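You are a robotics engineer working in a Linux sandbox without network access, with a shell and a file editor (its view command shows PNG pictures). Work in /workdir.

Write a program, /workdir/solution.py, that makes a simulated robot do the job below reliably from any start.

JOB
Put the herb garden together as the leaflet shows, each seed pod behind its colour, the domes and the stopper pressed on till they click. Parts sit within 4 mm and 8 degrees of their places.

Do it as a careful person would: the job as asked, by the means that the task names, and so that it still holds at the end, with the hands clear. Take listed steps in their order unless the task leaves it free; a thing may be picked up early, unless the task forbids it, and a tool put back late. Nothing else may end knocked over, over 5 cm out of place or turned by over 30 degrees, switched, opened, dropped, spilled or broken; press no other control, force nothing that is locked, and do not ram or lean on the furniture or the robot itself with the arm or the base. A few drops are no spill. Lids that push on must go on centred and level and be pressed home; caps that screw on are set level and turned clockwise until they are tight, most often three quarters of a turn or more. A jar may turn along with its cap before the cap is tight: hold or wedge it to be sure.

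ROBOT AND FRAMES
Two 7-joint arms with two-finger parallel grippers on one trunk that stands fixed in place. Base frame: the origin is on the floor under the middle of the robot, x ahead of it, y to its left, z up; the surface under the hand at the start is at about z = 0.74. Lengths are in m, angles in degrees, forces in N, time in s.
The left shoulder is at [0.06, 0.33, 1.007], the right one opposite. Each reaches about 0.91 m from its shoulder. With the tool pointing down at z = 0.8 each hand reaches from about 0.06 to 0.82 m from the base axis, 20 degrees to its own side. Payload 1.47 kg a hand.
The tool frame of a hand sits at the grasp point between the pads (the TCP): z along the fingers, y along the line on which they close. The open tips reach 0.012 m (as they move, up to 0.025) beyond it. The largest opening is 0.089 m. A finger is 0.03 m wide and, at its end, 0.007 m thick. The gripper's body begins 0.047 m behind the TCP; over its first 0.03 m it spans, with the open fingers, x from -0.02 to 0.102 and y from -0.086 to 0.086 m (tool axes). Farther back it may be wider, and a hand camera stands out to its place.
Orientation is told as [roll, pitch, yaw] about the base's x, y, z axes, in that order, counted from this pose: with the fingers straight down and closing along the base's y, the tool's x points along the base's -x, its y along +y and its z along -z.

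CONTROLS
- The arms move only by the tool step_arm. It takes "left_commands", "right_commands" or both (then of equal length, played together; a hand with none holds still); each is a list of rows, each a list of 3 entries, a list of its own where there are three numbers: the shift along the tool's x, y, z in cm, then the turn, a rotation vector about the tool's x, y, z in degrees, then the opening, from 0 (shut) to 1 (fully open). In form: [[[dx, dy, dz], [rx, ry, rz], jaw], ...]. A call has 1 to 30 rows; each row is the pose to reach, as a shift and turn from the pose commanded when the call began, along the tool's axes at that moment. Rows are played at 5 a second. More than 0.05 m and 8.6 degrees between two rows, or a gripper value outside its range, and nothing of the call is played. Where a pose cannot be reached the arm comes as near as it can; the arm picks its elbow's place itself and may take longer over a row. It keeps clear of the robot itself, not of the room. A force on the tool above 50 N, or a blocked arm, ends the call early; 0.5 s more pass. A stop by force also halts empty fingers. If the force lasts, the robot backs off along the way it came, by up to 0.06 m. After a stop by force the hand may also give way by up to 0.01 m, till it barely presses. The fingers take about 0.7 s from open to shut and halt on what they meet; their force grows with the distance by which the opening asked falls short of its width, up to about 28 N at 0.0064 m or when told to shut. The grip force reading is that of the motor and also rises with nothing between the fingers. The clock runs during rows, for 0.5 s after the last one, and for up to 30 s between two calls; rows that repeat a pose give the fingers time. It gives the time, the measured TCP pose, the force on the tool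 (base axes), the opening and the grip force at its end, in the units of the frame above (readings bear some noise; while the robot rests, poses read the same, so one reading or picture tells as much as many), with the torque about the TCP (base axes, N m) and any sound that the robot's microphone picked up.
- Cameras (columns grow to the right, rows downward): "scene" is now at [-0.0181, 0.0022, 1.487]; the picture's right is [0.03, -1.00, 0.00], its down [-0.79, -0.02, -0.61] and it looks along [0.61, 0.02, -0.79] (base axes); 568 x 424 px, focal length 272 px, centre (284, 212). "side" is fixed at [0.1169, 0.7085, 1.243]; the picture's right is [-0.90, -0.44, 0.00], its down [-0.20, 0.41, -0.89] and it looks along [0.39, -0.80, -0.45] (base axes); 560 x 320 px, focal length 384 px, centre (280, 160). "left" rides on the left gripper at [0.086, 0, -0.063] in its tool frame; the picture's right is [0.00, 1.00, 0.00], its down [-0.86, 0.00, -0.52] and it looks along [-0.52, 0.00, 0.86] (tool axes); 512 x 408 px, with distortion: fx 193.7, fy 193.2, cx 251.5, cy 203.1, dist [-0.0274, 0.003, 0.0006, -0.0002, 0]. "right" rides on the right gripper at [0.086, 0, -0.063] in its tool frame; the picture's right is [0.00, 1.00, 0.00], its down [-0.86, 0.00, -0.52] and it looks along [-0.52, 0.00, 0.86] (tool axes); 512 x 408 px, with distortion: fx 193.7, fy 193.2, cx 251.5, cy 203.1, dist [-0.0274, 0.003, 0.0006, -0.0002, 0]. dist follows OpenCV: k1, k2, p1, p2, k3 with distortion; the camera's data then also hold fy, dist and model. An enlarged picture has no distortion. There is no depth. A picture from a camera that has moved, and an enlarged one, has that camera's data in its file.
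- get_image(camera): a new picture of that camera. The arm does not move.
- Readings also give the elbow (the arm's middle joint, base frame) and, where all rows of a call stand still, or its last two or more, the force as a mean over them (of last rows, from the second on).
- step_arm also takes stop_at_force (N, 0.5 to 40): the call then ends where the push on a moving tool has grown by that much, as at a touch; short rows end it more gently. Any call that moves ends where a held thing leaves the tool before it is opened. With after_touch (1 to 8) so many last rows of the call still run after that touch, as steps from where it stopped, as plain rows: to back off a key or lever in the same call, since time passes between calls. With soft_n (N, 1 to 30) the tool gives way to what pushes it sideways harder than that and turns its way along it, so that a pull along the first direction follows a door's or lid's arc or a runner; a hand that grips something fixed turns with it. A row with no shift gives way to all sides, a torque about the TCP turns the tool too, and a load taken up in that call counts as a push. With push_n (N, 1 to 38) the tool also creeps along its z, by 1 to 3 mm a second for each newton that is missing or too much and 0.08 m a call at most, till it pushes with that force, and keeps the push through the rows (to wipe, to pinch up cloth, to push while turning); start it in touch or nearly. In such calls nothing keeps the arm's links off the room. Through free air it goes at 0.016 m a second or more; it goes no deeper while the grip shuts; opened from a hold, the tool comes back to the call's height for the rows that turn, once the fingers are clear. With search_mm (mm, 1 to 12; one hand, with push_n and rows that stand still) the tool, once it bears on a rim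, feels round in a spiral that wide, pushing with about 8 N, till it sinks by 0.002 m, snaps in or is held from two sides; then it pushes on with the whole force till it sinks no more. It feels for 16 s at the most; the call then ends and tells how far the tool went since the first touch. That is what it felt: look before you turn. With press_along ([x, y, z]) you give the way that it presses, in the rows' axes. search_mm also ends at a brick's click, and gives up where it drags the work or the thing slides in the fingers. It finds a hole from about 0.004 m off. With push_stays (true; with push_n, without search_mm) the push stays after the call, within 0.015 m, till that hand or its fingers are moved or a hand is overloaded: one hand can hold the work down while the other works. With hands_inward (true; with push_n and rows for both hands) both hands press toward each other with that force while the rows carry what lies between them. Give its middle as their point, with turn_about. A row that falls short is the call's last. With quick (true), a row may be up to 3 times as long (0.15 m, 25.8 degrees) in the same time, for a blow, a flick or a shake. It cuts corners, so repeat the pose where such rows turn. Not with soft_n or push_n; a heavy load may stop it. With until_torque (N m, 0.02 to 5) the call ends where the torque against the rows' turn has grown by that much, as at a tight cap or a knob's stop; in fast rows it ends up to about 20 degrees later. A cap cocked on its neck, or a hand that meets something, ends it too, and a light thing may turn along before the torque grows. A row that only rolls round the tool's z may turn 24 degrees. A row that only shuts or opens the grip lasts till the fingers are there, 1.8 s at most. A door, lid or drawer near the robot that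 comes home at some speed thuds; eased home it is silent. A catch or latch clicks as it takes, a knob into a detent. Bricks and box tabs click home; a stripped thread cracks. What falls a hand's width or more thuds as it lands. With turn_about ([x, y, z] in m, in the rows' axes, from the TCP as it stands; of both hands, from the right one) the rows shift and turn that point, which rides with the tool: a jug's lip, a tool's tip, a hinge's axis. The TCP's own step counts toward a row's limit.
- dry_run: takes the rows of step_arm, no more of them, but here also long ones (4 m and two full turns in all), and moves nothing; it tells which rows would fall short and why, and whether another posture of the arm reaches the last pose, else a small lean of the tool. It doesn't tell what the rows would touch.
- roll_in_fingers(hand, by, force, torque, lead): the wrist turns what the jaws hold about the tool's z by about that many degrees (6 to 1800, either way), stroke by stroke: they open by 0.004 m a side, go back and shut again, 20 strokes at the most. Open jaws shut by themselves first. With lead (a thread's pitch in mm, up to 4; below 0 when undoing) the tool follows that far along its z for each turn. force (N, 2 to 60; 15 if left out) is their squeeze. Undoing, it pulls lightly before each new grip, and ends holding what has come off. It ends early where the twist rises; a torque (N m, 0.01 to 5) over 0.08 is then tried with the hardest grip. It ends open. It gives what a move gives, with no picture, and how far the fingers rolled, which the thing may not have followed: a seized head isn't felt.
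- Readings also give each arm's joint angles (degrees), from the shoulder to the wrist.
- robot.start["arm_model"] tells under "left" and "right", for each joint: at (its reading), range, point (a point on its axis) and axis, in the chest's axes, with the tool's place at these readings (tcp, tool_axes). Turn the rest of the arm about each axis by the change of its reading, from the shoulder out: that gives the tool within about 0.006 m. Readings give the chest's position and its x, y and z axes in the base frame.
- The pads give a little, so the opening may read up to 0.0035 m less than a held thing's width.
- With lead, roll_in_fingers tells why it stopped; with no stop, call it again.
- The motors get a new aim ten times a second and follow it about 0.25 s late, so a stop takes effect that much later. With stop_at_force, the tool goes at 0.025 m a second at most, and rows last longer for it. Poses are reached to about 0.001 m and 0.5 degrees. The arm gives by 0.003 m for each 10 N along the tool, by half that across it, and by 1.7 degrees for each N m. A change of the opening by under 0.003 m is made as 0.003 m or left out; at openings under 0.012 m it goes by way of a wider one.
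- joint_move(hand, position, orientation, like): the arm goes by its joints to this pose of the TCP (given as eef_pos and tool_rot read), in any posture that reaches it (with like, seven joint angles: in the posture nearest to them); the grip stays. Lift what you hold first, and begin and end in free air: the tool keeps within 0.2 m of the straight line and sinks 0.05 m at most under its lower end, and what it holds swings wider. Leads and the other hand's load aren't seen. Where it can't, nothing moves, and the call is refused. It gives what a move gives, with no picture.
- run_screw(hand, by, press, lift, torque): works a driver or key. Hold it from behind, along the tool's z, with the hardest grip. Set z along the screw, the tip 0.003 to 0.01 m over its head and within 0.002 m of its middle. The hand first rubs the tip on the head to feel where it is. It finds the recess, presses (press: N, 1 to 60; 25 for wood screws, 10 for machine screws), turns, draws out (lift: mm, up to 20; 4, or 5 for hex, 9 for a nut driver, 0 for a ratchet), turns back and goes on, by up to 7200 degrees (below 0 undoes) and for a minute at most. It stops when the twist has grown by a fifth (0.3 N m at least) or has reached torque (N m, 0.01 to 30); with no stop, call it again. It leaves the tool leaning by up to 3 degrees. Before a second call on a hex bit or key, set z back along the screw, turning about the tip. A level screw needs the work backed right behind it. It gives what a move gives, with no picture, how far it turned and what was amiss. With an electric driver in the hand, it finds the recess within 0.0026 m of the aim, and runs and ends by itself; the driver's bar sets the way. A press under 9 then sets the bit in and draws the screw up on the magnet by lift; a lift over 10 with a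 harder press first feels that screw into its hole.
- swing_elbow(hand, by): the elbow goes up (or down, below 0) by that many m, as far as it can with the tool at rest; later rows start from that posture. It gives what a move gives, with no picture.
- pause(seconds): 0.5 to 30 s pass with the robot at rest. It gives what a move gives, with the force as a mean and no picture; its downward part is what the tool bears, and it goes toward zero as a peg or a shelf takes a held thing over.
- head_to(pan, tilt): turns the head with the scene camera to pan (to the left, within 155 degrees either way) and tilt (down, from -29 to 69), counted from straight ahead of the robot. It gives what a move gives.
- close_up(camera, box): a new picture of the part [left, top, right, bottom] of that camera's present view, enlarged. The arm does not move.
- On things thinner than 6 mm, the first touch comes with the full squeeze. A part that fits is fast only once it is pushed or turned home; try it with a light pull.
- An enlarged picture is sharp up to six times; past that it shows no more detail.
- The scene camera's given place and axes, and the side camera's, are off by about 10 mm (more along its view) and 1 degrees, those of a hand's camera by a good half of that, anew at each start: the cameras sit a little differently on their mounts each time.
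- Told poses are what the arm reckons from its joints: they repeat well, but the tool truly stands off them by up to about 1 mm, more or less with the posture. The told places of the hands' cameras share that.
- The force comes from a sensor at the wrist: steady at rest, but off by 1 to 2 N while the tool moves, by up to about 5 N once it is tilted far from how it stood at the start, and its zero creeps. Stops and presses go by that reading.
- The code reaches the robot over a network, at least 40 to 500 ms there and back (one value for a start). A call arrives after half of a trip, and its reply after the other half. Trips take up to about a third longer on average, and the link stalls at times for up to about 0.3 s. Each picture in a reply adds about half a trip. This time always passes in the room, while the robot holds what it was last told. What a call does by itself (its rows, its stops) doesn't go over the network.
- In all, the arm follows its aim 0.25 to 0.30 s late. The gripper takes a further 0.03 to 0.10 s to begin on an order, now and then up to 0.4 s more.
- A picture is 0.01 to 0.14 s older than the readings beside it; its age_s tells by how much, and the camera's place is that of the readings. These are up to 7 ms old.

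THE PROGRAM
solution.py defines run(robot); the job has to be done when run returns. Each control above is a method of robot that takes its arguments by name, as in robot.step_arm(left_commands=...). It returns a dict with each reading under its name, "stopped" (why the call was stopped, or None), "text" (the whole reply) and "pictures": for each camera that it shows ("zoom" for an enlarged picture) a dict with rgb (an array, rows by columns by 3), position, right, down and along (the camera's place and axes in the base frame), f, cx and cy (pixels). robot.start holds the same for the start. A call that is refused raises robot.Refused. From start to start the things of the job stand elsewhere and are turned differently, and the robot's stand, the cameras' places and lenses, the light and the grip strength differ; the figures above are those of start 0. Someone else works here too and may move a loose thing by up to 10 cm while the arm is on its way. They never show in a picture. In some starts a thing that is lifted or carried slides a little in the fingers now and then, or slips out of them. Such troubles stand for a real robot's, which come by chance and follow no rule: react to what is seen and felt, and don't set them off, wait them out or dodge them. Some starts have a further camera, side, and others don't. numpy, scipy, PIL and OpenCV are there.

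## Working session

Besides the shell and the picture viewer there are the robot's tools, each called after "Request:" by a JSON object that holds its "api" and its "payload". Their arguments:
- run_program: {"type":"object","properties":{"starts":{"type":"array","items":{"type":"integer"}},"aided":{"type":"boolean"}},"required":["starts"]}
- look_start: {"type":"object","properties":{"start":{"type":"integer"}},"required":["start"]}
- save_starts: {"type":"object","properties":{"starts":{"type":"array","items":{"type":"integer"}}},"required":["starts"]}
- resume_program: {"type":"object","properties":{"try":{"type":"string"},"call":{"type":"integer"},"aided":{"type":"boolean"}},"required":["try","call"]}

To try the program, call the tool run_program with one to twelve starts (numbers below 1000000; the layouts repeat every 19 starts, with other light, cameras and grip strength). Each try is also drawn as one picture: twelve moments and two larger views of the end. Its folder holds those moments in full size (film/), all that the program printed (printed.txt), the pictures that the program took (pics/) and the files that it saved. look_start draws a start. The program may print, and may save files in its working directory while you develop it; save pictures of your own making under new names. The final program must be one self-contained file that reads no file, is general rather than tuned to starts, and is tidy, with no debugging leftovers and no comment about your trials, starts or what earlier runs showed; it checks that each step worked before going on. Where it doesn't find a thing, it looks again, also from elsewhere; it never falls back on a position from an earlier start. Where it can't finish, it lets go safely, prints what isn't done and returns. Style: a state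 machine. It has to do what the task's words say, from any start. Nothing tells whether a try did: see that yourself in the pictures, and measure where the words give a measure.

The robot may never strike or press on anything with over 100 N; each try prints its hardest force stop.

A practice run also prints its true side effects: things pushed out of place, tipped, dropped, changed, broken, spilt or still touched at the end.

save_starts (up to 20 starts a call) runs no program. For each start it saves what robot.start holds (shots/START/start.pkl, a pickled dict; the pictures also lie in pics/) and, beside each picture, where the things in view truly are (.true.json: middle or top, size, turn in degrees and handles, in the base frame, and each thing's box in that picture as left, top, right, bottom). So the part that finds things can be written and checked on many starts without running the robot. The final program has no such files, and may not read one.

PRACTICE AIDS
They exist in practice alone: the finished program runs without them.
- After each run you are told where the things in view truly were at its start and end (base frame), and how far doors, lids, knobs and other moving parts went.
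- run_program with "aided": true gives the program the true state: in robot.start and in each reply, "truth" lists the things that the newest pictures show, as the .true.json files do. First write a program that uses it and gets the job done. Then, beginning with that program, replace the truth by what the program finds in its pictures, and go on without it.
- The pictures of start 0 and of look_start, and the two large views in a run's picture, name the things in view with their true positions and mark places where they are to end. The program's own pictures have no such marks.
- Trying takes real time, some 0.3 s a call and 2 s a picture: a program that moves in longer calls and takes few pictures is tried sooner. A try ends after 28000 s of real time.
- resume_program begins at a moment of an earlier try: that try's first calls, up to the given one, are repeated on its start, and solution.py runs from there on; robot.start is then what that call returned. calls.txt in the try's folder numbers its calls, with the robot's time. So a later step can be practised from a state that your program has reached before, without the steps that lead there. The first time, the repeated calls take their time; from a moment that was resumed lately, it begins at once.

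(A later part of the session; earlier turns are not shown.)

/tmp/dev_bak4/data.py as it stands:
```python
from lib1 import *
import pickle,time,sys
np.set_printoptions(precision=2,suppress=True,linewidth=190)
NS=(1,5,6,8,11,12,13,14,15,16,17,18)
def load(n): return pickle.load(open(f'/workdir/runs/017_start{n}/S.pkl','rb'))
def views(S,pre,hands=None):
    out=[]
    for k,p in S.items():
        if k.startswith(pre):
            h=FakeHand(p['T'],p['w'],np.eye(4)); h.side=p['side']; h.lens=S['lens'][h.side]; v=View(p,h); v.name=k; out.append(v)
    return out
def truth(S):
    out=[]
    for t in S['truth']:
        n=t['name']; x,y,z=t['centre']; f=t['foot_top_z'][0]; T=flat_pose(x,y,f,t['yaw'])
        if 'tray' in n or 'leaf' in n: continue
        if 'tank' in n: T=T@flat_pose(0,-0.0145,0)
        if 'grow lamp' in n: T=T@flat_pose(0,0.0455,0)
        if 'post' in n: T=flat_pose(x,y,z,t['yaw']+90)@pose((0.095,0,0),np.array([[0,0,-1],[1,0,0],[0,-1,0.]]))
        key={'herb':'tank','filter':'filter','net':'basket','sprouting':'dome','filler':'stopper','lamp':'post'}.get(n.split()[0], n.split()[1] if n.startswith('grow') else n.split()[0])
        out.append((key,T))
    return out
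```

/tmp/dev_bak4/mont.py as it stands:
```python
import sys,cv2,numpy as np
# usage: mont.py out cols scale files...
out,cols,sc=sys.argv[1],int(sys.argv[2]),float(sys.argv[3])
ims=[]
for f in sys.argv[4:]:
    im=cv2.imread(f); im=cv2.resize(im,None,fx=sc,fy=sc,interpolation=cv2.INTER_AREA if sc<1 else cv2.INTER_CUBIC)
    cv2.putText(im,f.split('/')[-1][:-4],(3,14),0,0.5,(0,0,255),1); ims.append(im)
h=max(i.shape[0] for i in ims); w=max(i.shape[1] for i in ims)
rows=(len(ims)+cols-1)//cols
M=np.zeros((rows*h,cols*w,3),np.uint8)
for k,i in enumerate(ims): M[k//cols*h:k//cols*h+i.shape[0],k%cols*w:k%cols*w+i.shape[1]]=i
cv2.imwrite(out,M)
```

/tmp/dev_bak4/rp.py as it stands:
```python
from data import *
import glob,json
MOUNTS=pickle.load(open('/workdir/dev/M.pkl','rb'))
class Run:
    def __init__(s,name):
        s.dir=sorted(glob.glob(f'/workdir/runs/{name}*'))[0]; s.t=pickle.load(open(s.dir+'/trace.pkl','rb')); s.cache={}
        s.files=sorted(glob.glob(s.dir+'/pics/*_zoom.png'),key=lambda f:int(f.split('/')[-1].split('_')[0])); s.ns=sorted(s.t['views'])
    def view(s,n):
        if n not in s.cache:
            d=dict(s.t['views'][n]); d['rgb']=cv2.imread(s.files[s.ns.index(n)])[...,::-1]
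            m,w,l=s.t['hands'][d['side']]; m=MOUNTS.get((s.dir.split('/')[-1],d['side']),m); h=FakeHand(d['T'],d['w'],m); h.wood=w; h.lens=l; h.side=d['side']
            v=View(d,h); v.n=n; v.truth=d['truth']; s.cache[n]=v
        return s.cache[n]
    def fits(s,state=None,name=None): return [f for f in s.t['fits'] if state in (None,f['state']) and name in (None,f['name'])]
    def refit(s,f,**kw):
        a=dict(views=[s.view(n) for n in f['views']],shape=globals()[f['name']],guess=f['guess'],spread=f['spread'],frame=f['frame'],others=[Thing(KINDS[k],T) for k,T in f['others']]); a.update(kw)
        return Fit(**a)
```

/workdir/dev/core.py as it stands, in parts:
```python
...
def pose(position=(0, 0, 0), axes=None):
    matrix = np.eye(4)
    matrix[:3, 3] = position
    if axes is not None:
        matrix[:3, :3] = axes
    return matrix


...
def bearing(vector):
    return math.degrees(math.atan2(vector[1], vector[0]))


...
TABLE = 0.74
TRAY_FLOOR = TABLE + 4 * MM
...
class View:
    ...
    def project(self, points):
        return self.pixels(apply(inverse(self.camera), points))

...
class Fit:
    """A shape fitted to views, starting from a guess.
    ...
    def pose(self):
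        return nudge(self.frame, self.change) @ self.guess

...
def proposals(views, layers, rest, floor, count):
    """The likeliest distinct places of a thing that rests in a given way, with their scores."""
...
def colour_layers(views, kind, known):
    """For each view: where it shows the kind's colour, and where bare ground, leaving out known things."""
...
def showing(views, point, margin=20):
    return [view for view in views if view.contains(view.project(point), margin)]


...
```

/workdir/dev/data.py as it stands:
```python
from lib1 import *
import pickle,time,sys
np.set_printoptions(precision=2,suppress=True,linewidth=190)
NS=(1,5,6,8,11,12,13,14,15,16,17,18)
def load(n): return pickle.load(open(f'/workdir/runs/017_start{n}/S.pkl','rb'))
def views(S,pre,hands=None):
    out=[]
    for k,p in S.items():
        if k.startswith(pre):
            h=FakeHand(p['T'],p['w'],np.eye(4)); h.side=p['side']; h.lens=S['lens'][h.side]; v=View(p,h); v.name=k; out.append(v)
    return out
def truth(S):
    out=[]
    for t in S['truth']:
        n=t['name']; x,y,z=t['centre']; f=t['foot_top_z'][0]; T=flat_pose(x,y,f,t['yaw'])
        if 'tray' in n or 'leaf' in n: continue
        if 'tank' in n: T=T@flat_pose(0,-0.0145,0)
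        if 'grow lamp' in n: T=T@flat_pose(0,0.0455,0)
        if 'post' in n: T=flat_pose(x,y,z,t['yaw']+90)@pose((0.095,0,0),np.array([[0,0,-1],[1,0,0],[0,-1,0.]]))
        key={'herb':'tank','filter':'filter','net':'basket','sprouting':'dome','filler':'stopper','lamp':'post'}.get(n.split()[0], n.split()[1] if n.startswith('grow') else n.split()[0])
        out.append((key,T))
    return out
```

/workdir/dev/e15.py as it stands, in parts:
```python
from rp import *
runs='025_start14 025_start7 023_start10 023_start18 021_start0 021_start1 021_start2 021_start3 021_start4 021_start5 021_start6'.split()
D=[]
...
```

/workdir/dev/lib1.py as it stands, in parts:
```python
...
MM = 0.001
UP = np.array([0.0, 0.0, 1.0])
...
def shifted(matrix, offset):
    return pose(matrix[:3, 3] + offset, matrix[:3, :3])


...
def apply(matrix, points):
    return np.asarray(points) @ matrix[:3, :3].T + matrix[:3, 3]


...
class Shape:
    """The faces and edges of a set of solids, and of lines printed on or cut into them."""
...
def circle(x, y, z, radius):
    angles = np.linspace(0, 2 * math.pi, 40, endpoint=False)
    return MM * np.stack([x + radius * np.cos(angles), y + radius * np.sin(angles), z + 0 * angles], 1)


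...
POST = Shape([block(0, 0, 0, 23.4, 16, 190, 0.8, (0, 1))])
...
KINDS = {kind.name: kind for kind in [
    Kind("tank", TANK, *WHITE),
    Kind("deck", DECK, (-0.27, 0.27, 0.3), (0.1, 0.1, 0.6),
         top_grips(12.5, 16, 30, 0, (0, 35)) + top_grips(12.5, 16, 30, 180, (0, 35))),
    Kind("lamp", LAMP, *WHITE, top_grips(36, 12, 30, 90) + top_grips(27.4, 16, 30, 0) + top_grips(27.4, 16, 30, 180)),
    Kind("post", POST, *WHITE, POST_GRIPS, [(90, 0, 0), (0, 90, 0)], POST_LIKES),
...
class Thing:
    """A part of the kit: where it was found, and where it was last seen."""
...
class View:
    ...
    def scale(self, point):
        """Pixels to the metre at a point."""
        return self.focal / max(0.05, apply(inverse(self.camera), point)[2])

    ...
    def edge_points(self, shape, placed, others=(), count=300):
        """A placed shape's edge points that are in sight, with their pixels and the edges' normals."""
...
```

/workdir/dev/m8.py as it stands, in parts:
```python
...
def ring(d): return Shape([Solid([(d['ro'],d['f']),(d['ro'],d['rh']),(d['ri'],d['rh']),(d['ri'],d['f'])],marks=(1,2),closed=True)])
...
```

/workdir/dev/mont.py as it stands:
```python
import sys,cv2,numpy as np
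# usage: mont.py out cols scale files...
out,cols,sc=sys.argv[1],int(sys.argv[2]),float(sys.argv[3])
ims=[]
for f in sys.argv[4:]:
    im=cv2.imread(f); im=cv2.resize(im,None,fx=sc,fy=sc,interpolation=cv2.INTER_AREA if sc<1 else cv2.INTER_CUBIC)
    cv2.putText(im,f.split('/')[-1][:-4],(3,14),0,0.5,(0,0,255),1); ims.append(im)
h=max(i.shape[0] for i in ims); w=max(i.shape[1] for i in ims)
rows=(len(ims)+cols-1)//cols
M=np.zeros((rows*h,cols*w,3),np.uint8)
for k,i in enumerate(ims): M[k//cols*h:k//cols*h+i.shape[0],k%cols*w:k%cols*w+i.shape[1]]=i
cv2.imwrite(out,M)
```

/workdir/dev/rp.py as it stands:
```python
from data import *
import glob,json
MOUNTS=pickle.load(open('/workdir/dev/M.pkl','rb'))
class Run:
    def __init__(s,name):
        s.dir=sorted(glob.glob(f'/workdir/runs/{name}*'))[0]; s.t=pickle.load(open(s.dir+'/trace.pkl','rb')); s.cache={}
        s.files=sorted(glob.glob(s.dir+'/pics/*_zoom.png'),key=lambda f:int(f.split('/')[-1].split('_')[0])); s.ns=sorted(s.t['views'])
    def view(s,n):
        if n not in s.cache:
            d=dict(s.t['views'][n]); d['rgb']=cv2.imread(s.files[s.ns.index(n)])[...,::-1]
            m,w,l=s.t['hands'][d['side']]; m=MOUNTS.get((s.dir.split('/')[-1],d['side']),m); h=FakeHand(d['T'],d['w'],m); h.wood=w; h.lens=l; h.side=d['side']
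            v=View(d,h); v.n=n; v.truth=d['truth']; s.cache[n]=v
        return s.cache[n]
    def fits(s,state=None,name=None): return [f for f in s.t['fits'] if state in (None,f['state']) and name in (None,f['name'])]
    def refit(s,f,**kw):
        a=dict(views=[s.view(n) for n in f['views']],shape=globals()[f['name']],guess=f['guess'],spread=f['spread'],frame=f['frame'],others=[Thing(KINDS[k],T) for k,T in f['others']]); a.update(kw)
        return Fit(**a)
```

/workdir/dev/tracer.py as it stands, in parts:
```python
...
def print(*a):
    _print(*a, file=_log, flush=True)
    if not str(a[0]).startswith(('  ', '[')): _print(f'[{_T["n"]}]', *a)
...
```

```bash
cd /workdir/runs; sed -n 80,135p 026_start30/log.txt | cut -c1-200; ls 026_start30 | head -40; ls 026_start20/f37* 026_start20/f40*; cat 026_start30/printed.txt | head -30
```

```text
    91 approach FILTER  q0.65 n225 d[ 0.13  0.62 -0.37  0.    0.    0.  ]
    91 approach FILTER  q0.66 n225 d[ 0.11  0.52 -0.4  -0.24  0.04  0.  ]
    91 approach FILTER  q0.79 n135 d[ 0.14  0.69 -0.6   0.    0.    0.  ]
    93 grasp    lower False -> -0.1 F[0.  0.4 0.5]
    94 grasp    FILTER  q0.71 n204 d[ 0.46  0.41 -0.15  0.    0.    0.  ]
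    94 grasp    FILTER  q0.73 n204 d[ 0.43  0.14 -0.09 -0.33 -0.02  0.  ]
    94 grasp    FILTER  q0.73 n133 d[ 0.48  0.31 -0.41  0.    0.    0.  ]
    call 96 width 31.8
    call 99 place heading -128 lean -10 [ 30.  14.   1. 121. -14.  45. -87.]
    100 align    FILTER  q0.76 n155 d[ 0.18 -0.2   0.09  0.06 -0.21 -0.01]
    100 align    FILTER  q0.77 n156 d[-0.   -0.22 -0.14  0.05 -0.48 -0.01]
    100 align    TANK    q0.33 n267 d[-2.1   2.66 -0.38  0.    0.   -0.12]
    103 align    FILTER  q0.77 n179 d[-0.14  0.21 -0.06  0.03 -0.15  0.  ]
    103 align    FILTER  q0.83 n180 d[-1.63  0.13 -1.61  0.11 -1.11  0.  ]
    103 align    TANK    q0.25 n531 d[-1.83  2.09 -0.2   0.   -0.   -0.11]
    105 align    FILTER  q0.78 n178 d[-0.39 -0.07 -0.13  0.02 -0.13 -0.  ]
    105 align    FILTER  q0.83 n181 d[-1.58 -0.16 -1.4  -0.02 -0.95 -0.  ]
    105 align    TANK    q0.25 n707 d[ 1.63  6.9   0.33  0.    0.   -0.03]
    107 align    FILTER  q0.79 n159 d[-0.14 -0.21 -0.22  0.02 -0.13 -0.  ]
    107 align    FILTER  q0.84 n160 d[-1.2  -0.3  -1.34  0.05 -0.88 -0.01]
    107 align    TANK    q0.22 n1033 d[4.95 5.56 0.4  0.   0.   0.27]
filter: the tank is not where it was
[107 222s cpu42] recover
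    call 110 place heading -128 lean -11 [ 30.  14.   2. 120. -16.  46. -86.]
    111 align    FILTER  q0.76 n155 d[ 0.14  0.19  0.25 -0.04  0.08 -0.  ]
    111 align    FILTER  q0.77 n154 d[ 0.23  0.19  0.35 -0.06  0.19 -0.  ]
    111 align    TANK    q0.29 n260 d[-1.45  2.98 -0.67  0.    0.   -0.03]
    114 align    FILTER  q0.80 n177 d[ 0.18  0.25 -0.35 -0.   -0.12 -0.  ]
    114 align    FILTER  q0.84 n177 d[-0.84  0.18 -1.42 -0.06 -0.82  0.01]
    114 align    TANK    q0.28 n549 d[-0.56  0.55  0.23  0.    0.   -0.04]
    116 align    FILTER  q0.81 n176 d[-0.45 -0.23 -0.22  0.02 -0.12 -0.01]
    116 align    FILTER  q0.84 n180 d[-1.32 -0.29 -1.14  0.02 -0.74 -0.01]
    116 align    TANK    q0.24 n777 d[ 3.75 -2.07 -0.16  0.    0.   -0.02]
filter: the tank is not where it was
[116 234s cpu44] recover
[116 234s cpu44] put_aside
    120 put_aside lower True -> 7.7 F[-0.2 -0.2  0.4]
[122 246s cpu44] survey
    160 survey   DECK    q0.74 n1598 d[0.18 0.01 0.83 0.   0.   0.01]
    160 survey   LAMP    q0.61 n652 d[-0.29  0.13 -0.19  0.    0.    0.  ]
    160 survey   POST    q0.63 n264 d[ 0.33 -0.06 -0.15  0.   -0.   -0.  ]
    160 survey   BASKET  q0.53 n346 d[-0.17 -0.25  0.46  0.    0.    0.02]
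    160 survey   BASKET  q0.53 n204 d[-0.12 -0.09  0.03  0.    0.   -0.01]
    160 survey   BASKET  q0.52 n207 d[-0.01 -0.27  0.11  0.    0.   -0.01]
    160 survey   POD     q0.73 n235 d[-0.17 -0.13 -0.04  0.    0.    0.01]
    160 survey   POD     q0.66 n234 d[-0.07 -0.13 -0.26  0.    0.   -0.  ]
    160 survey   POD     q0.70 n236 d[ 0.17 -0.28  0.16  0.    0.   -0.01]
    160 survey   STOPPER q0.62 n146 d[-0.07  0.03 -0.11  0.    0.    0.  ]
    160 survey   DOME    q0.47 n392 d[-0.14  0.14 -0.62  0.    0.   -0.02]
    160 survey   DOME    q0.46 n626 d[-0.01  0.33 -0.22  0.    0.    0.  ]
    160 survey   DOME    q0.44 n626 d[ 0.04  0.36 -0.09  0.    0.    0.01]
    160 survey   FILTER  q0.66 n227 d[ 0.1  -0.99  0.04  0.    0.   -0.  ]
    160 survey   TANK    q0.44 n1451 d[-0.57 -0.72  1.43  0.    0.   -0.23]
    stock tank[526  65 775]t0 deck[510 291 760]t0 lamp[ 558 -297  762]t0 post[ 528 -388  753]t90 basket[543 425 766]t0 basket[467 423 767]t0 basket[391 421 766]t0 basil[ 407 -306  772]t0 chive[ 405 -1
[160 310s cpu50] choose
  == filter left at [436. -88. 766.] heading -146 lean -0
calls.txt
f025_calibrate.jpg
f049_calibrate.jpg
f066_approach.jpg
f069_grasp.jpg
f085_survey.jpg
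f091_approach.jpg
f094_grasp.jpg
f100_align.jpg
f103_align.jpg
f105_align.jpg
f107_align.jpg
f111_align.jpg
f114_align.jpg
f116_align.jpg
f160_survey.jpg
f165_approach.jpg
f168_grasp.jpg
f174_align.jpg
f177_align.jpg
f181_align.jpg
f184_align.jpg
f186_align.jpg
f188_align.jpg
f232_survey.jpg
f237_approach.jpg
f240_grasp.jpg
f246_align.jpg
f249_align.jpg
f253_align.jpg
f256_align.jpg
f258_align.jpg
f260_align.jpg
f268_check.jpg
f276_check.jpg
f279_approach.jpg
f282_grasp.jpg
f288_align.jpg
f291_align.jpg
f295_align.jpg
026_start20/f374_check.jpg
026_start20/f379_approach.jpg
026_start20/f400_approach.jpg
[69] filter: the part is not where it was
[107] filter: the tank is not where it was
[116] filter: the tank is not where it was
[177] filter: the tank is not where it was
[188] filter: the tank is not where it was
[249] filter: the tank is not where it was
[291] deck: the tank is not where it was
[298] deck: the tank is not where it was
[347] deck: the tank is not where it was
[354] deck: the tank is not where it was
[415] deck: the tank is not where it was
[422] deck: the tank is not where it was
[487] deck: the tank is not where it was
[496] deck: the tank is not where it was
[557] deck: the tank is not where it was
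[566] deck: the tank is not where it was
[629] deck: the tank is not where it was
[629] Not done: deck, basil basket, chive basket, thyme basket, basil pod, chive pod, thyme pod, basil dome, chive dome, thyme dome, stopper, post, lamp
```

```bash
cd /workdir/runs; python ../dev/mont.py /tmp/m.png 3 0.95 026_start30/f085_survey.jpg 026_start30/f100_align.jpg 026_start30/f288_align.jpg 026_start20/f379_approach.jpg 026_start20/f400_approach.jpg 026_start20/f397_survey.jpg; cd ../dev; python - <<'E'
from rp import *
R=Run('026_start30')
for n in (63,100):
    for k in R.ns:
        if k<=n: kk=k
    print([ (t['name'],t['centre'],t['yaw']) for t in R.t['views'][kk]['truth'] if 'tank' in t['name']])
print(R.t['scenes'][63]['built'])
R=Run('026_start20')
for n in (379,400,433): print([ (t['name'],t['centre'],t['yaw'],t['tilt'],t['foot_top_z']) for t in R.t['views'][n]['truth'] if 'post' in t['name'] or 'tray' in t['name']])
for f in R.fits('approach','POST')[:6]: print(f['n'],apply(f['pose'],POST.middle), f['pose'][:3,:3].round(2).tolist())
E
```

```text
[('herb garden tank', [0.508, 0.042, 0.775], 142.0)]
[('herb garden tank', [0.508, 0.042, 0.775], 142.0)]
{'tank': ('tank', array([[ 0.79,  0.62,  0.  ,  0.52],
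       [-0.62,  0.79,  0.  ,  0.05],
       [ 0.  ,  0.  ,  1.  ,  0.74],
       [ 0.  ,  0.  ,  0.  ,  1.  ]]))}
[('lamp post', [0.54, -0.294, 0.752], -85.0, 90, [0.744, 0.76]), ('brown parts tray', [0.53, -0.183, 0.747], -85.0, 0, [0.74, 0.754])]
[('lamp post', [0.541, -0.295, 0.752], -85.0, 90, [0.744, 0.76]), ('brown parts tray', [0.53, -0.183, 0.747], -85.0, 0, [0.74, 0.754])]
[('lamp post', [0.541, -0.295, 0.752], -85.0, 90, [0.744, 0.76]), ('brown parts tray', [0.53, -0.183, 0.747], -85.0, 0, [0.74, 0.754])]
379 [ 0.53 -0.3   0.76] [[0.0, -0.09, -1.0], [-0.0, 1.0, -0.09], [1.0, 0.0, 0.0]]
379 [ 0.54 -0.3   0.75] [[0.05, -0.09, -0.99], [-0.0, 1.0, -0.09], [1.0, 0.01, 0.05]]
400 [ 0.54 -0.3   0.76] [[0.0, -0.09, -1.0], [-0.0, 1.0, -0.09], [1.0, 0.0, 0.0]]
400 [ 0.54 -0.3   0.76] [[-0.03, -0.09, -1.0], [0.04, 0.99, -0.09], [1.0, -0.04, -0.03]]
433 [ 0.53 -0.29  0.76] [[0.0, -0.09, -1.0], [-0.0, 1.0, -0.09], [1.0, 0.0, 0.0]]
433 [ 0.54 -0.3   0.76] [[0.02, -0.09, -1.0], [-0.0, 1.0, -0.09], [1.0, 0.01, 0.02]]
```

View /tmp/m.png

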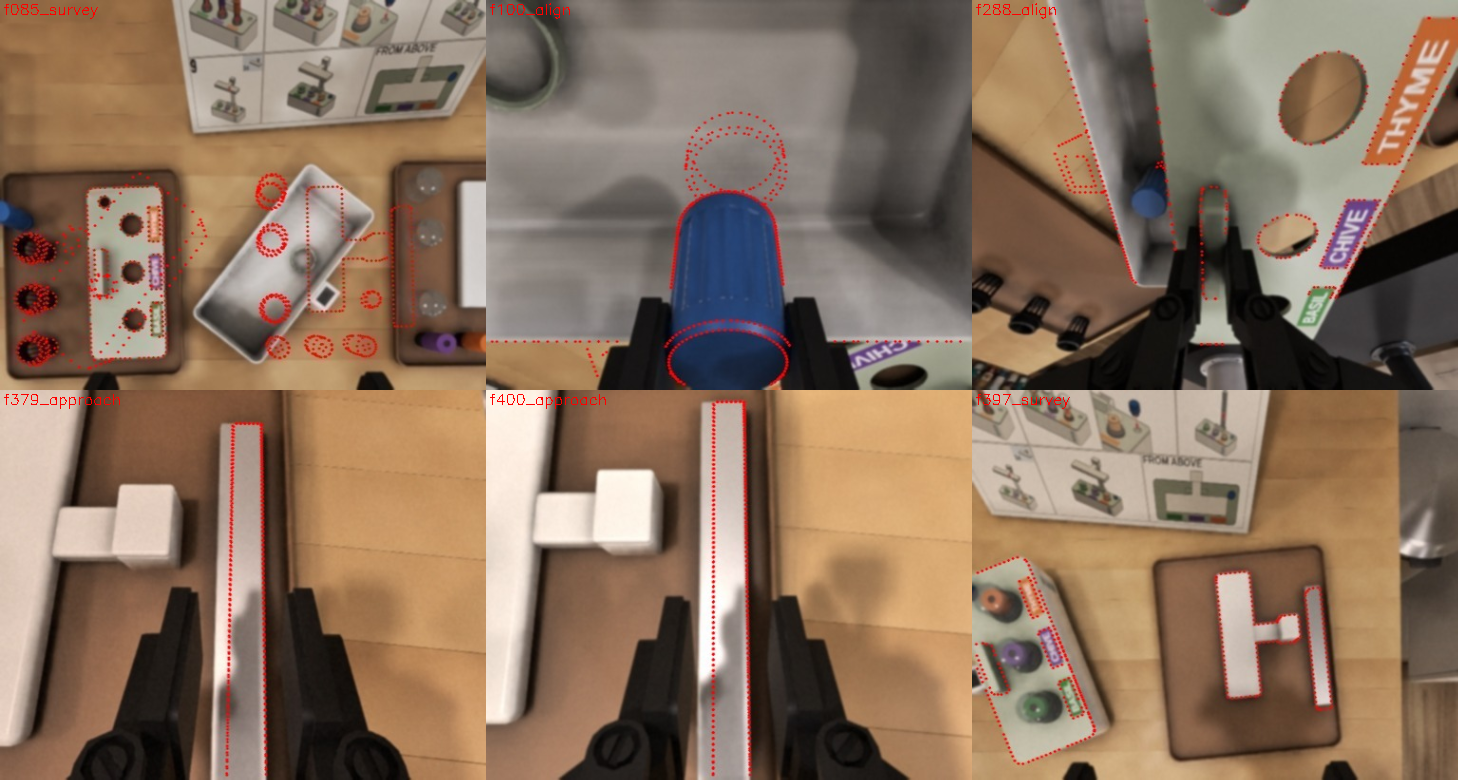

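```bash
cd /workdir/dev; cat dbg.py; cat > e19.py <<'E'
from rp import *
ims=[]
for name,n in [('026_start14',376),('026_start25',393),('026_start34',396),('026_start32',368),('025_start7',360),('026_start27',369)]:
    R=Run(name); v=R.view(n); fs=[f for f in R.t['fits'] if f['n']==n]
    im=np.clip(v.image,0,255).astype('u1')[...,::-1].copy()
    for f,c in ((fs[0],(0,0,255)),(fs[2],(255,0,0))):
        for u,w in v.edge_points(globals()[f['name']],f['pose'],[Thing(KINDS[k],T) for k,T in f['others']]+([Thing(KINDS['post'],fs[0]['pose'])] if f is fs[2] else []),100)[1]: cv2.circle(im,(int(u*16),int(w*16)),10,c,-1,cv2.LINE_AA,4)
    cv2.putText(im,name,(5,15),0,0.5,(0,0,255)); ims.append(im)
    print([t for t in v.truth if 'post' in t['name']], v.scale(fs[0]['pose'][:3,3])/1000)
cv2.imwrite('/tmp/m.png',np.vstack([np.hstack(ims[:3]),np.hstack(ims[3:])]))
E
python e19.py
```

```text
# ---- dev helpers
def overlay(view, things, sc=1, colour=(255,0,0), others=(), gamma=1.0):
    im=np.clip(view.image,0,255); im=(255*(im/255)**gamma).astype('u1')
    im=cv2.resize(im,None,fx=sc,fy=sc,interpolation=cv2.INTER_CUBIC)
    for shape,T in things:
        P,uv,n=view.edge_points(shape,T,others)
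        for u,v in uv: cv2.circle(im,(int(((u+.5)*sc-.5)*16),int(((v+.5)*sc-.5)*16)),12,colour,-1,cv2.LINE_AA,4)
    return im
def sheet(ims,cols,name):
    h=max(i.shape[0] for i in ims); w=max(i.shape[1] for i in ims)
    M=np.zeros(((len(ims)+cols-1)//cols*h,cols*w,3),np.uint8)
    for k,i in enumerate(ims): M[k//cols*h:k//cols*h+i.shape[0],k%cols*w:k%cols*w+i.shape[1]]=i
    cv2.imwrite(name,M[...,::-1])
class FakeHand:
    def __init__(s,pose_,opening,mount): s.pose,s.opening,s.mount=pose_,opening,mount
[{'name': 'lamp post', 'centre': [0.689, -0.024, 0.905], 'size': [0.024, 0.016, 0.19], 'yaw': -162.0, 'tilt': 1, 'foot_top_z': [0.81, 1.0]}] 4.869574577372314
[{'name': 'lamp post', 'centre': [0.569, -0.048, 0.911], 'size': [0.024, 0.016, 0.19], 'yaw': 168.0, 'tilt': 1, 'foot_top_z': [0.816, 1.006]}] 4.873435765325419
[{'name': 'lamp post', 'centre': [0.591, 0.044, 0.906], 'size': [0.024, 0.016, 0.19], 'yaw': -163.0, 'tilt': 0, 'foot_top_z': [0.811, 1.001]}] 4.9816506590510015
[{'name': 'lamp post', 'centre': [0.495, -0.001, 0.907], 'size': [0.024, 0.016, 0.19], 'yaw': 34.0, 'tilt': 1, 'foot_top_z': [0.811, 1.002]}] 4.906816088442495
[{'name': 'lamp post', 'centre': [0.597, -0.046, 0.911], 'size': [0.024, 0.016, 0.19], 'yaw': 178.0, 'tilt': 0, 'foot_top_z': [0.816, 1.007]}] 4.997980232914596
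[{'name': 'lamp post', 'centre': [0.558, -0.063, 0.905], 'size': [0.024, 0.016, 0.19], 'yaw': 172.0, 'tilt': 3, 'foot_top_z': [0.81, 1.0]}] 4.916309889147649
```

View /tmp/m.png

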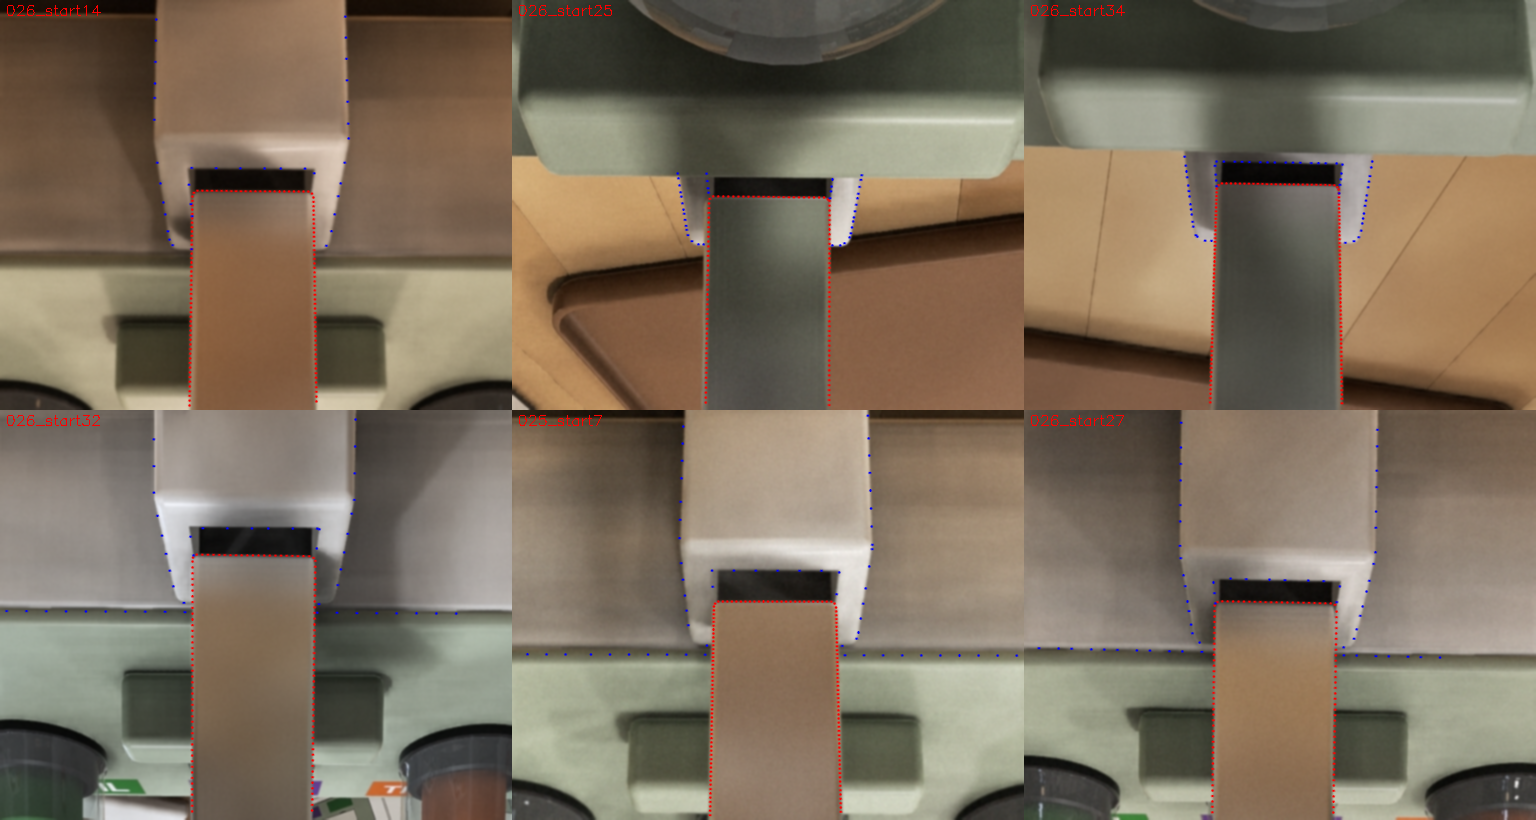

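```bash
cd /workdir/dev; cat > e20.py <<'E'
from rp import *
import core, lib1
np.set_printoptions(precision=2,suppress=True,linewidth=200)
for name,kn in [('026_start20','post'),('026_start30','tank')]:
    R=Run(name); n0=min(R.t['scenes']); views=[R.view(n) for n in R.ns if n<=n0 and R.t['views'][n]['state']=='survey']
    sc=R.t['scenes'][n0]; print(name,[v.n for v in views],[(k,(T[:3,3]*1000).round()) for k,T in sc['loose'] if k==kn])
    known=[Thing(KINDS[k],T) for k,T in list(sc['built'].values())+sc['loose'] if k in ('tank','deck','lamp')] if kn=='post' else []
    kind=KINDS[kn]; layers=colour_layers(views,kind,known)
    for rank,rest in enumerate(kind.rests):
        for score,guess in proposals(views,layers,rest,TABLE if kn=='tank' else TRAY_FLOOR,4):
            middle=apply(guess,kind.shape.middle); slack=3+30*rest.radius
            fit=Fit(showing(views,middle,0),kind.shape,guess,(slack,slack,0 if kn=='tank' else 1.5,0,0,3*rest.turns),pose(middle),known)
            print(rank,'score %.2f q %.2f n%d'%(score,fit.quality,fit.count),middle*1000,'yaw %.0f'%bearing(guess[:3,0] if kn=='tank' else guess[:3,2]),fit.change)
ims=[]
for name,n in [('026_start14',376),('026_start32',368),('025_start7',360)]:
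    R=Run(name); v=R.view(n); fs=[f for f in R.t['fits'] if f['n']==n]
    raw=cv2.imread(R.files[R.ns.index(n)]); u,w=v.project(apply(fs[0]['pose'],(0,0,0))).astype(int); 
    ims.append(cv2.resize(raw[w-30:w+90,u-80:u+80],None,fx=3,fy=3,interpolation=cv2.INTER_CUBIC))
for name in ('026_start14','026_start32','026_start25'):
    R=Run(name); f=R.fits('check','POST')[0]; v=R.view(f['n']); raw=cv2.imread(R.files[R.ns.index(f['n'])]); u,w=v.project(apply(f['pose'],(0,0,0.19))).astype(int)
    raw=cv2.copyMakeBorder(raw,80,80,80,80,0); ims.append(cv2.resize(raw[w+50:w+110,u+40:u+120],None,fx=6,fy=6,interpolation=cv2.INTER_CUBIC)); print(v.scale(apply(f['pose'],(0,0,0.19))))
cv2.imwrite('/tmp/m.png',np.vstack([np.hstack(ims[:3]),np.hstack(ims[3:])]))
E
python e20.py
```

```text
026_start20 [49, 52, 57, 60] [('post', array([ 636., -287.,  756.]))]
0 score 0.73 q 0.58 n125 [ 539.95 -293.53  752.  ] yaw 6 [ 1.23 -1.32  0.8   0.    0.   -0.55]
0 score 0.74 q 0.58 n125 [ 542.16 -297.79  752.  ] yaw -174 [-0.95  2.94  0.76  0.    0.   -0.75]
0 score 0.62 q 0.42 n120 [ 499.35 -296.77  752.  ] yaw 5 [ 7.66 -1.1   1.    0.    0.    0.01]
0 score 0.56 q 0.40 n130 [ 589.35 -287.15  752.  ] yaw -173 [-7.09 -4.06  0.84  0.    0.   -1.46]
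1 score 0.80 q 0.72 n125 [ 534.92 -294.04  755.7 ] yaw 6 [ 6.59 -1.97  0.31  0.    0.   -0.51]
1 score 0.82 q 0.72 n125 [ 539.81 -293.46  755.7 ] yaw -174 [ 1.76 -2.54  0.33  0.    0.   -0.38]
1 score 0.62 q 0.51 n120 [ 478.24 -299.95  755.7 ] yaw 5 [ 2.07 -1.71  0.14  0.    0.    0.1 ]
1 score 0.61 q 0.54 n120 [ 496.9  -297.39  755.7 ] yaw -174 [ 8.68 -1.89  0.31  0.    0.   -0.7 ]
026_start30 [52, 55, 60, 63] []
0 score 0.75 q 0.43 n606 [531.29  60.7  775.  ] yaw -39 [-5.35  4.24  0.    0.    0.    0.72]
0 score 0.65 q 0.32 n464 [551.74   7.09 775.  ] yaw 144 [-3.68  5.36  0.    0.    0.   -1.52]
0 score 0.57 q 0.33 n492 [509.91 301.76 775.  ] yaw 4 [ 8.1   8.53  0.    0.    0.   -2.42]
0 score 0.47 q 0.19 n495 [555.84   0.38 775.  ] yaw -149 [13.83 -0.26  0.    0.    0.    0.07]
2208.42523105087
1946.9626738314794
2227.6212088075818
```

View /tmp/m.png

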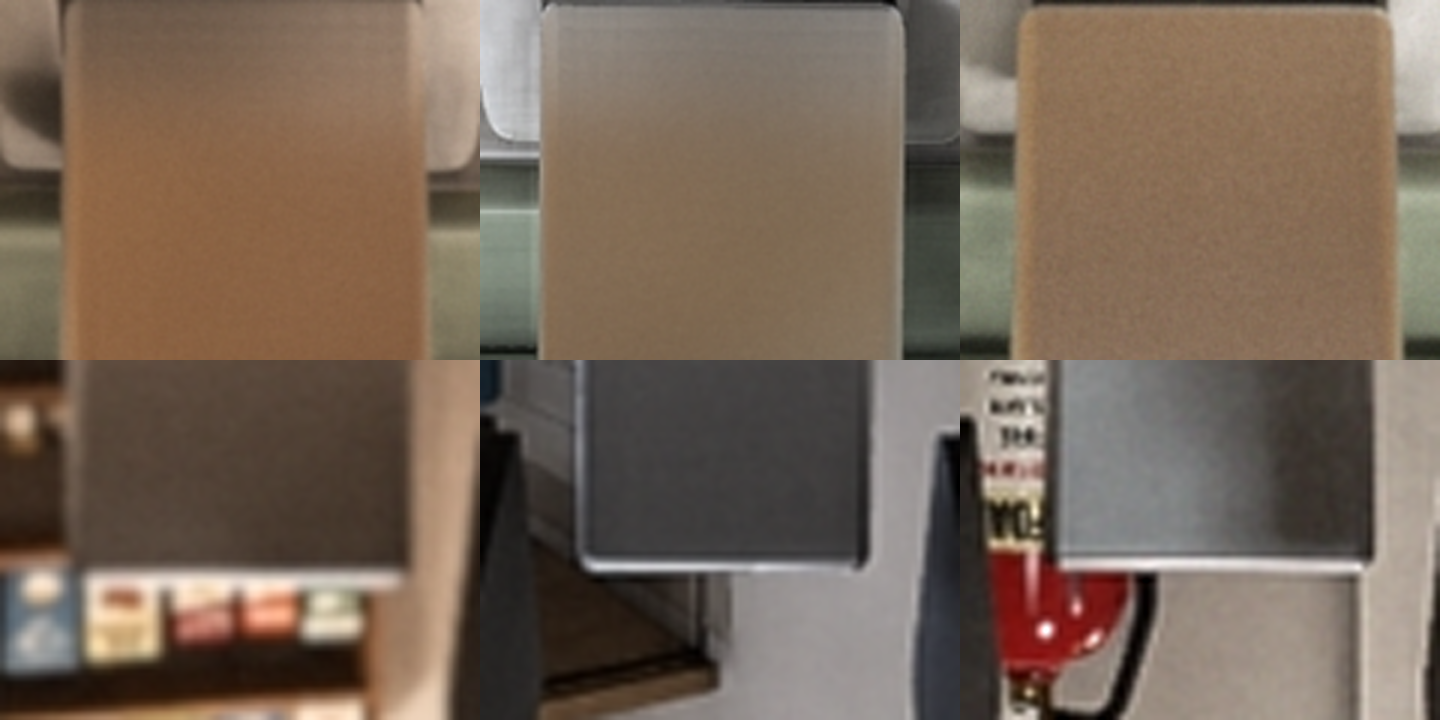

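```bash
cd /workdir/dev; rm -rf /tmp/dev_bak5; mkdir /tmp/dev_bak5; cp *.py /tmp/dev_bak5; cat ed.py; cat > e21.py <<'E'
from rp import *
import lib1
np.set_printoptions(precision=1,suppress=True,linewidth=200)
class S2(Solid):
    def __init__(s,r,w,t,h,marks=(),steps=2):
        prof=[(0,0),(0.7*r,0.3*r),(r,r),(r,h-r),(0.7*r,h-0.3*r),(0,h)]; half=(w/2-r,t/2-r)
        offset,height=np.array(prof,float).T; ring,outward=[],[]
        for q,sign in enumerate([(1,1),(-1,1),(-1,-1),(1,-1)]):
            for a in (q+np.arange(steps+1)/steps)*math.pi/2: ring.append(np.multiply(sign,half)); outward.append((math.cos(a),math.sin(a)))
        plan=np.array(ring)+offset[:,None,None]*np.array(outward)
        s.grid=MM*np.dstack([plan,np.repeat(height[:,None],len(ring),1)]); s.marks=marks; s.closed=False
M={'old':POST,'round':Shape([S2(1.5,24,16,190)]),'roundm':Shape([S2(1.5,24,16,190,(1,4))])}
runs=sorted(d.split('/')[-1] for d in glob.glob('/workdir/runs/02[356]_start*') if os.path.exists(d+'/trace.pkl'))
E={k:[] for k in M}
for name in runs:
    R=Run(name)
    for st in ('approach','grasp'):
        fs=R.fits(st,'POST')
        if not fs or name=='026_start20': continue
        f=fs[0]; v=R.view(f['n']); tp=[t for t in v.truth if 'post' in t['name']]
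        if not tp or f['q']<0.4: continue
        row=''
        for k,S in M.items():
            g=shifted(f['pose'],(0,0,0.752-apply(f['pose'],POST.middle)[2]))
            F=R.refit(f,shape=S,guess=g,spread=(2,2,3,0,0,1)); e=(apply(F.pose,POST.middle)-tp[0]['centre'])*1000
            ax=F.pose[:3,2]; e=np.array([e@ax,e@np.cross(UP,ax),e[2]]); E[k].append((*e,F.quality)); row+=f' {k} {e} q{F.quality:.2f}'
        print(name,st,row)
for k in E: print(k,np.mean(E[k],0).round(2).tolist(),np.std(E[k],0).round(2).tolist())
E
python e21.py
```

```text
def sub(f,*pairs):
    s=open(f).read()
    for a,b in zip(pairs[::2],pairs[1::2]):
        assert a in s,(f,a); s=s.replace(a,b)
    open(f,'w').write(s)Traceback (most recent call last):
  File "/workdir/dev/e21.py", line 13, in <module>
    runs=sorted(d.split('/')[-1] for d in glob.glob('/workdir/runs/02[356]_start*') if os.path.exists(d+'/trace.pkl'))
  File "/workdir/dev/e21.py", line 13, in <genexpr>
    runs=sorted(d.split('/')[-1] for d in glob.glob('/workdir/runs/02[356]_start*') if os.path.exists(d+'/trace.pkl'))
                                                                                       ^^
NameError: name 'os' is not defined. Did you forget to import 'os'?
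```

```bash
cd /workdir/dev; cat > e22.py <<'E'
import glob,pickle,sys,os,numpy as np,collections
Q=collections.defaultdict(list)
for d in sorted(sum([glob.glob(f'/workdir/runs/{p}*') for p in sys.argv[1:]],[])):
    if not os.path.exists(d+'/trace.pkl') or d.endswith('026_start30') or d.endswith('026_start20'): continue
    F=pickle.load(open(d+'/trace.pkl','rb'))['fits']; by=collections.defaultdict(list)
    for f in F: by[f['n']].append(f)
    for n,fs in by.items():
        st=fs[0]['state']
        if st=='align':
            Q[(st,'hold',fs[0]['name'])].append((max(f['q'] for f in fs[:2]),d[-11:],n))
            if len(fs)>2: Q[(st,fs[0]['name'],fs[2]['name'])].append((fs[2]['q'],d[-11:],n))
        elif st in('approach','grasp','check'): Q[(st,fs[0]['name'],'')].append((max(f['q'] for f in fs),d[-11:],n))
for k in sorted(Q):
    v=sorted(Q[k]); q=[x[0] for x in v]; print(k,len(v),'min',*['%.2f'%x for x in q[:5]],'med %.2f'%np.median(q),v[0][1:])
E
python e22.py 023 024 025 026
```

```text
('align', 'BASKET', 'DECK') 72 min 0.52 0.58 0.60 0.63 0.64 med 0.74 ('023_start10', 132)
('align', 'DECK', 'TANK') 31 min 0.57 0.58 0.61 0.62 0.65 med 0.71 ('023_start10', 89)
('align', 'DOME', 'BASKET') 70 min 0.44 0.47 0.47 0.47 0.48 med 0.54 ('025_start14', 297)
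('align', 'FILTER', 'TANK') 36 min 0.32 0.32 0.35 0.42 0.43 med 0.50 ('023_start18', 109)
('align', 'LAMP', 'POST') 26 min 0.18 0.21 0.61 0.65 0.67 med 0.76 ('026_start27', 518)
('align', 'POD', 'BASKET') 72 min 0.50 0.50 0.50 0.51 0.52 med 0.59 ('023_start18', 300)
('align', 'POST', 'TANK') 111 min 0.35 0.37 0.38 0.42 0.45 med 0.73 ('026_start14', 504)
('align', 'STOPPER', 'DECK') 27 min 0.57 0.60 0.60 0.60 0.62 med 0.71 ('026_start32', 335)
('align', 'hold', 'BASKET') 72 min 0.39 0.46 0.47 0.47 0.47 med 0.56 ('026_start34', 196)
('align', 'hold', 'DECK') 31 min 0.68 0.69 0.69 0.69 0.69 med 0.72 ('/023_start7', 90)
('align', 'hold', 'DOME') 70 min 0.39 0.40 0.42 0.42 0.43 med 0.52 ('/023_start7', 255)
('align', 'hold', 'FILTER') 36 min 0.57 0.57 0.60 0.60 0.63 med 0.69 ('023_start18', 154)
('align', 'hold', 'LAMP') 26 min 0.28 0.28 0.61 0.62 0.67 med 0.74 ('026_start27', 518)
('align', 'hold', 'POD') 72 min 0.66 0.67 0.68 0.68 0.68 med 0.75 ('023_start18', 300)
('align', 'hold', 'POST') 111 min 0.45 0.50 0.57 0.57 0.57 med 0.78 ('026_start27', 409)
('align', 'hold', 'STOPPER') 27 min 0.66 0.67 0.69 0.69 0.70 med 0.76 ('/025_start7', 331)
('approach', 'BASKET', '') 34 min 0.49 0.50 0.51 0.51 0.51 med 0.55 ('026_start34', 187)
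('approach', 'DECK', '') 11 min 0.81 0.82 0.83 0.83 0.83 med 0.85 ('023_start10', 81)
('approach', 'DOME', '') 33 min 0.37 0.39 0.40 0.41 0.44 med 0.52 ('/025_start7', 276)
('approach', 'FILTER', '') 13 min 0.53 0.58 0.58 0.59 0.60 med 0.62 ('023_start18', 55)
('approach', 'LAMP', '') 10 min 0.78 0.78 0.79 0.79 0.79 med 0.80 ('026_start27', 557)
('approach', 'POD', '') 33 min 0.60 0.61 0.63 0.63 0.64 med 0.72 ('026_start14', 183)
('approach', 'POST', '') 14 min 0.75 0.77 0.77 0.82 0.83 med 0.85 ('/025_start7', 346)
('approach', 'STOPPER', '') 11 min 0.71 0.72 0.73 0.73 0.74 med 0.77 ('023_start10', 282)
('check', 'BASKET', '') 33 min 0.53 0.54 0.55 0.56 0.57 med 0.62 ('023_start10', 118)
('check', 'DECK', '') 11 min 0.72 0.72 0.75 0.75 0.76 med 0.77 ('023_start10', 99)
('check', 'DOME', '') 43 min 0.52 0.54 0.55 0.55 0.55 med 0.61 ('026_start14', 298)
('check', 'FILTER', '') 19 min 0.57 0.59 0.60 0.60 0.61 med 0.69 ('023_start10', 78)
('check', 'LAMP', '') 9 min 0.66 0.68 0.71 0.72 0.73 med 0.73 ('026_start34', 606)
('check', 'POD', '') 33 min 0.63 0.63 0.64 0.64 0.65 med 0.70 ('023_start18', 289)
('check', 'POST', '') 9 min 0.65 0.69 0.69 0.70 0.71 med 0.71 ('/025_start7', 365)
('check', 'STOPPER', '') 17 min 0.66 0.69 0.70 0.71 0.72 med 0.75 ('025_start14', 364)
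('grasp', 'BASKET', '') 25 min 0.48 0.48 0.49 0.49 0.49 med 0.51 ('026_start34', 145)
('grasp', 'DECK', '') 8 min 0.72 0.76 0.77 0.77 0.78 med 0.77 ('/025_start7', 97)
('grasp', 'DOME', '') 24 min 0.34 0.36 0.36 0.40 0.41 med 0.51 ('/025_start7', 301)
('grasp', 'FILTER', '') 9 min 0.17 0.54 0.57 0.60 0.61 med 0.61 ('026_start31', 67)
('grasp', 'LAMP', '') 8 min 0.52 0.75 0.78 0.78 0.79 med 0.79 ('/025_start7', 372)
('grasp', 'POD', '') 24 min 0.71 0.71 0.71 0.71 0.71 med 0.77 ('026_start31', 233)
('grasp', 'POST', '') 11 min 0.71 0.74 0.75 0.75 0.75 med 0.76 ('026_start34', 565)
('grasp', 'STOPPER', '') 8 min 0.68 0.71 0.73 0.75 0.76 med 0.76 ('/025_start7', 325)
```

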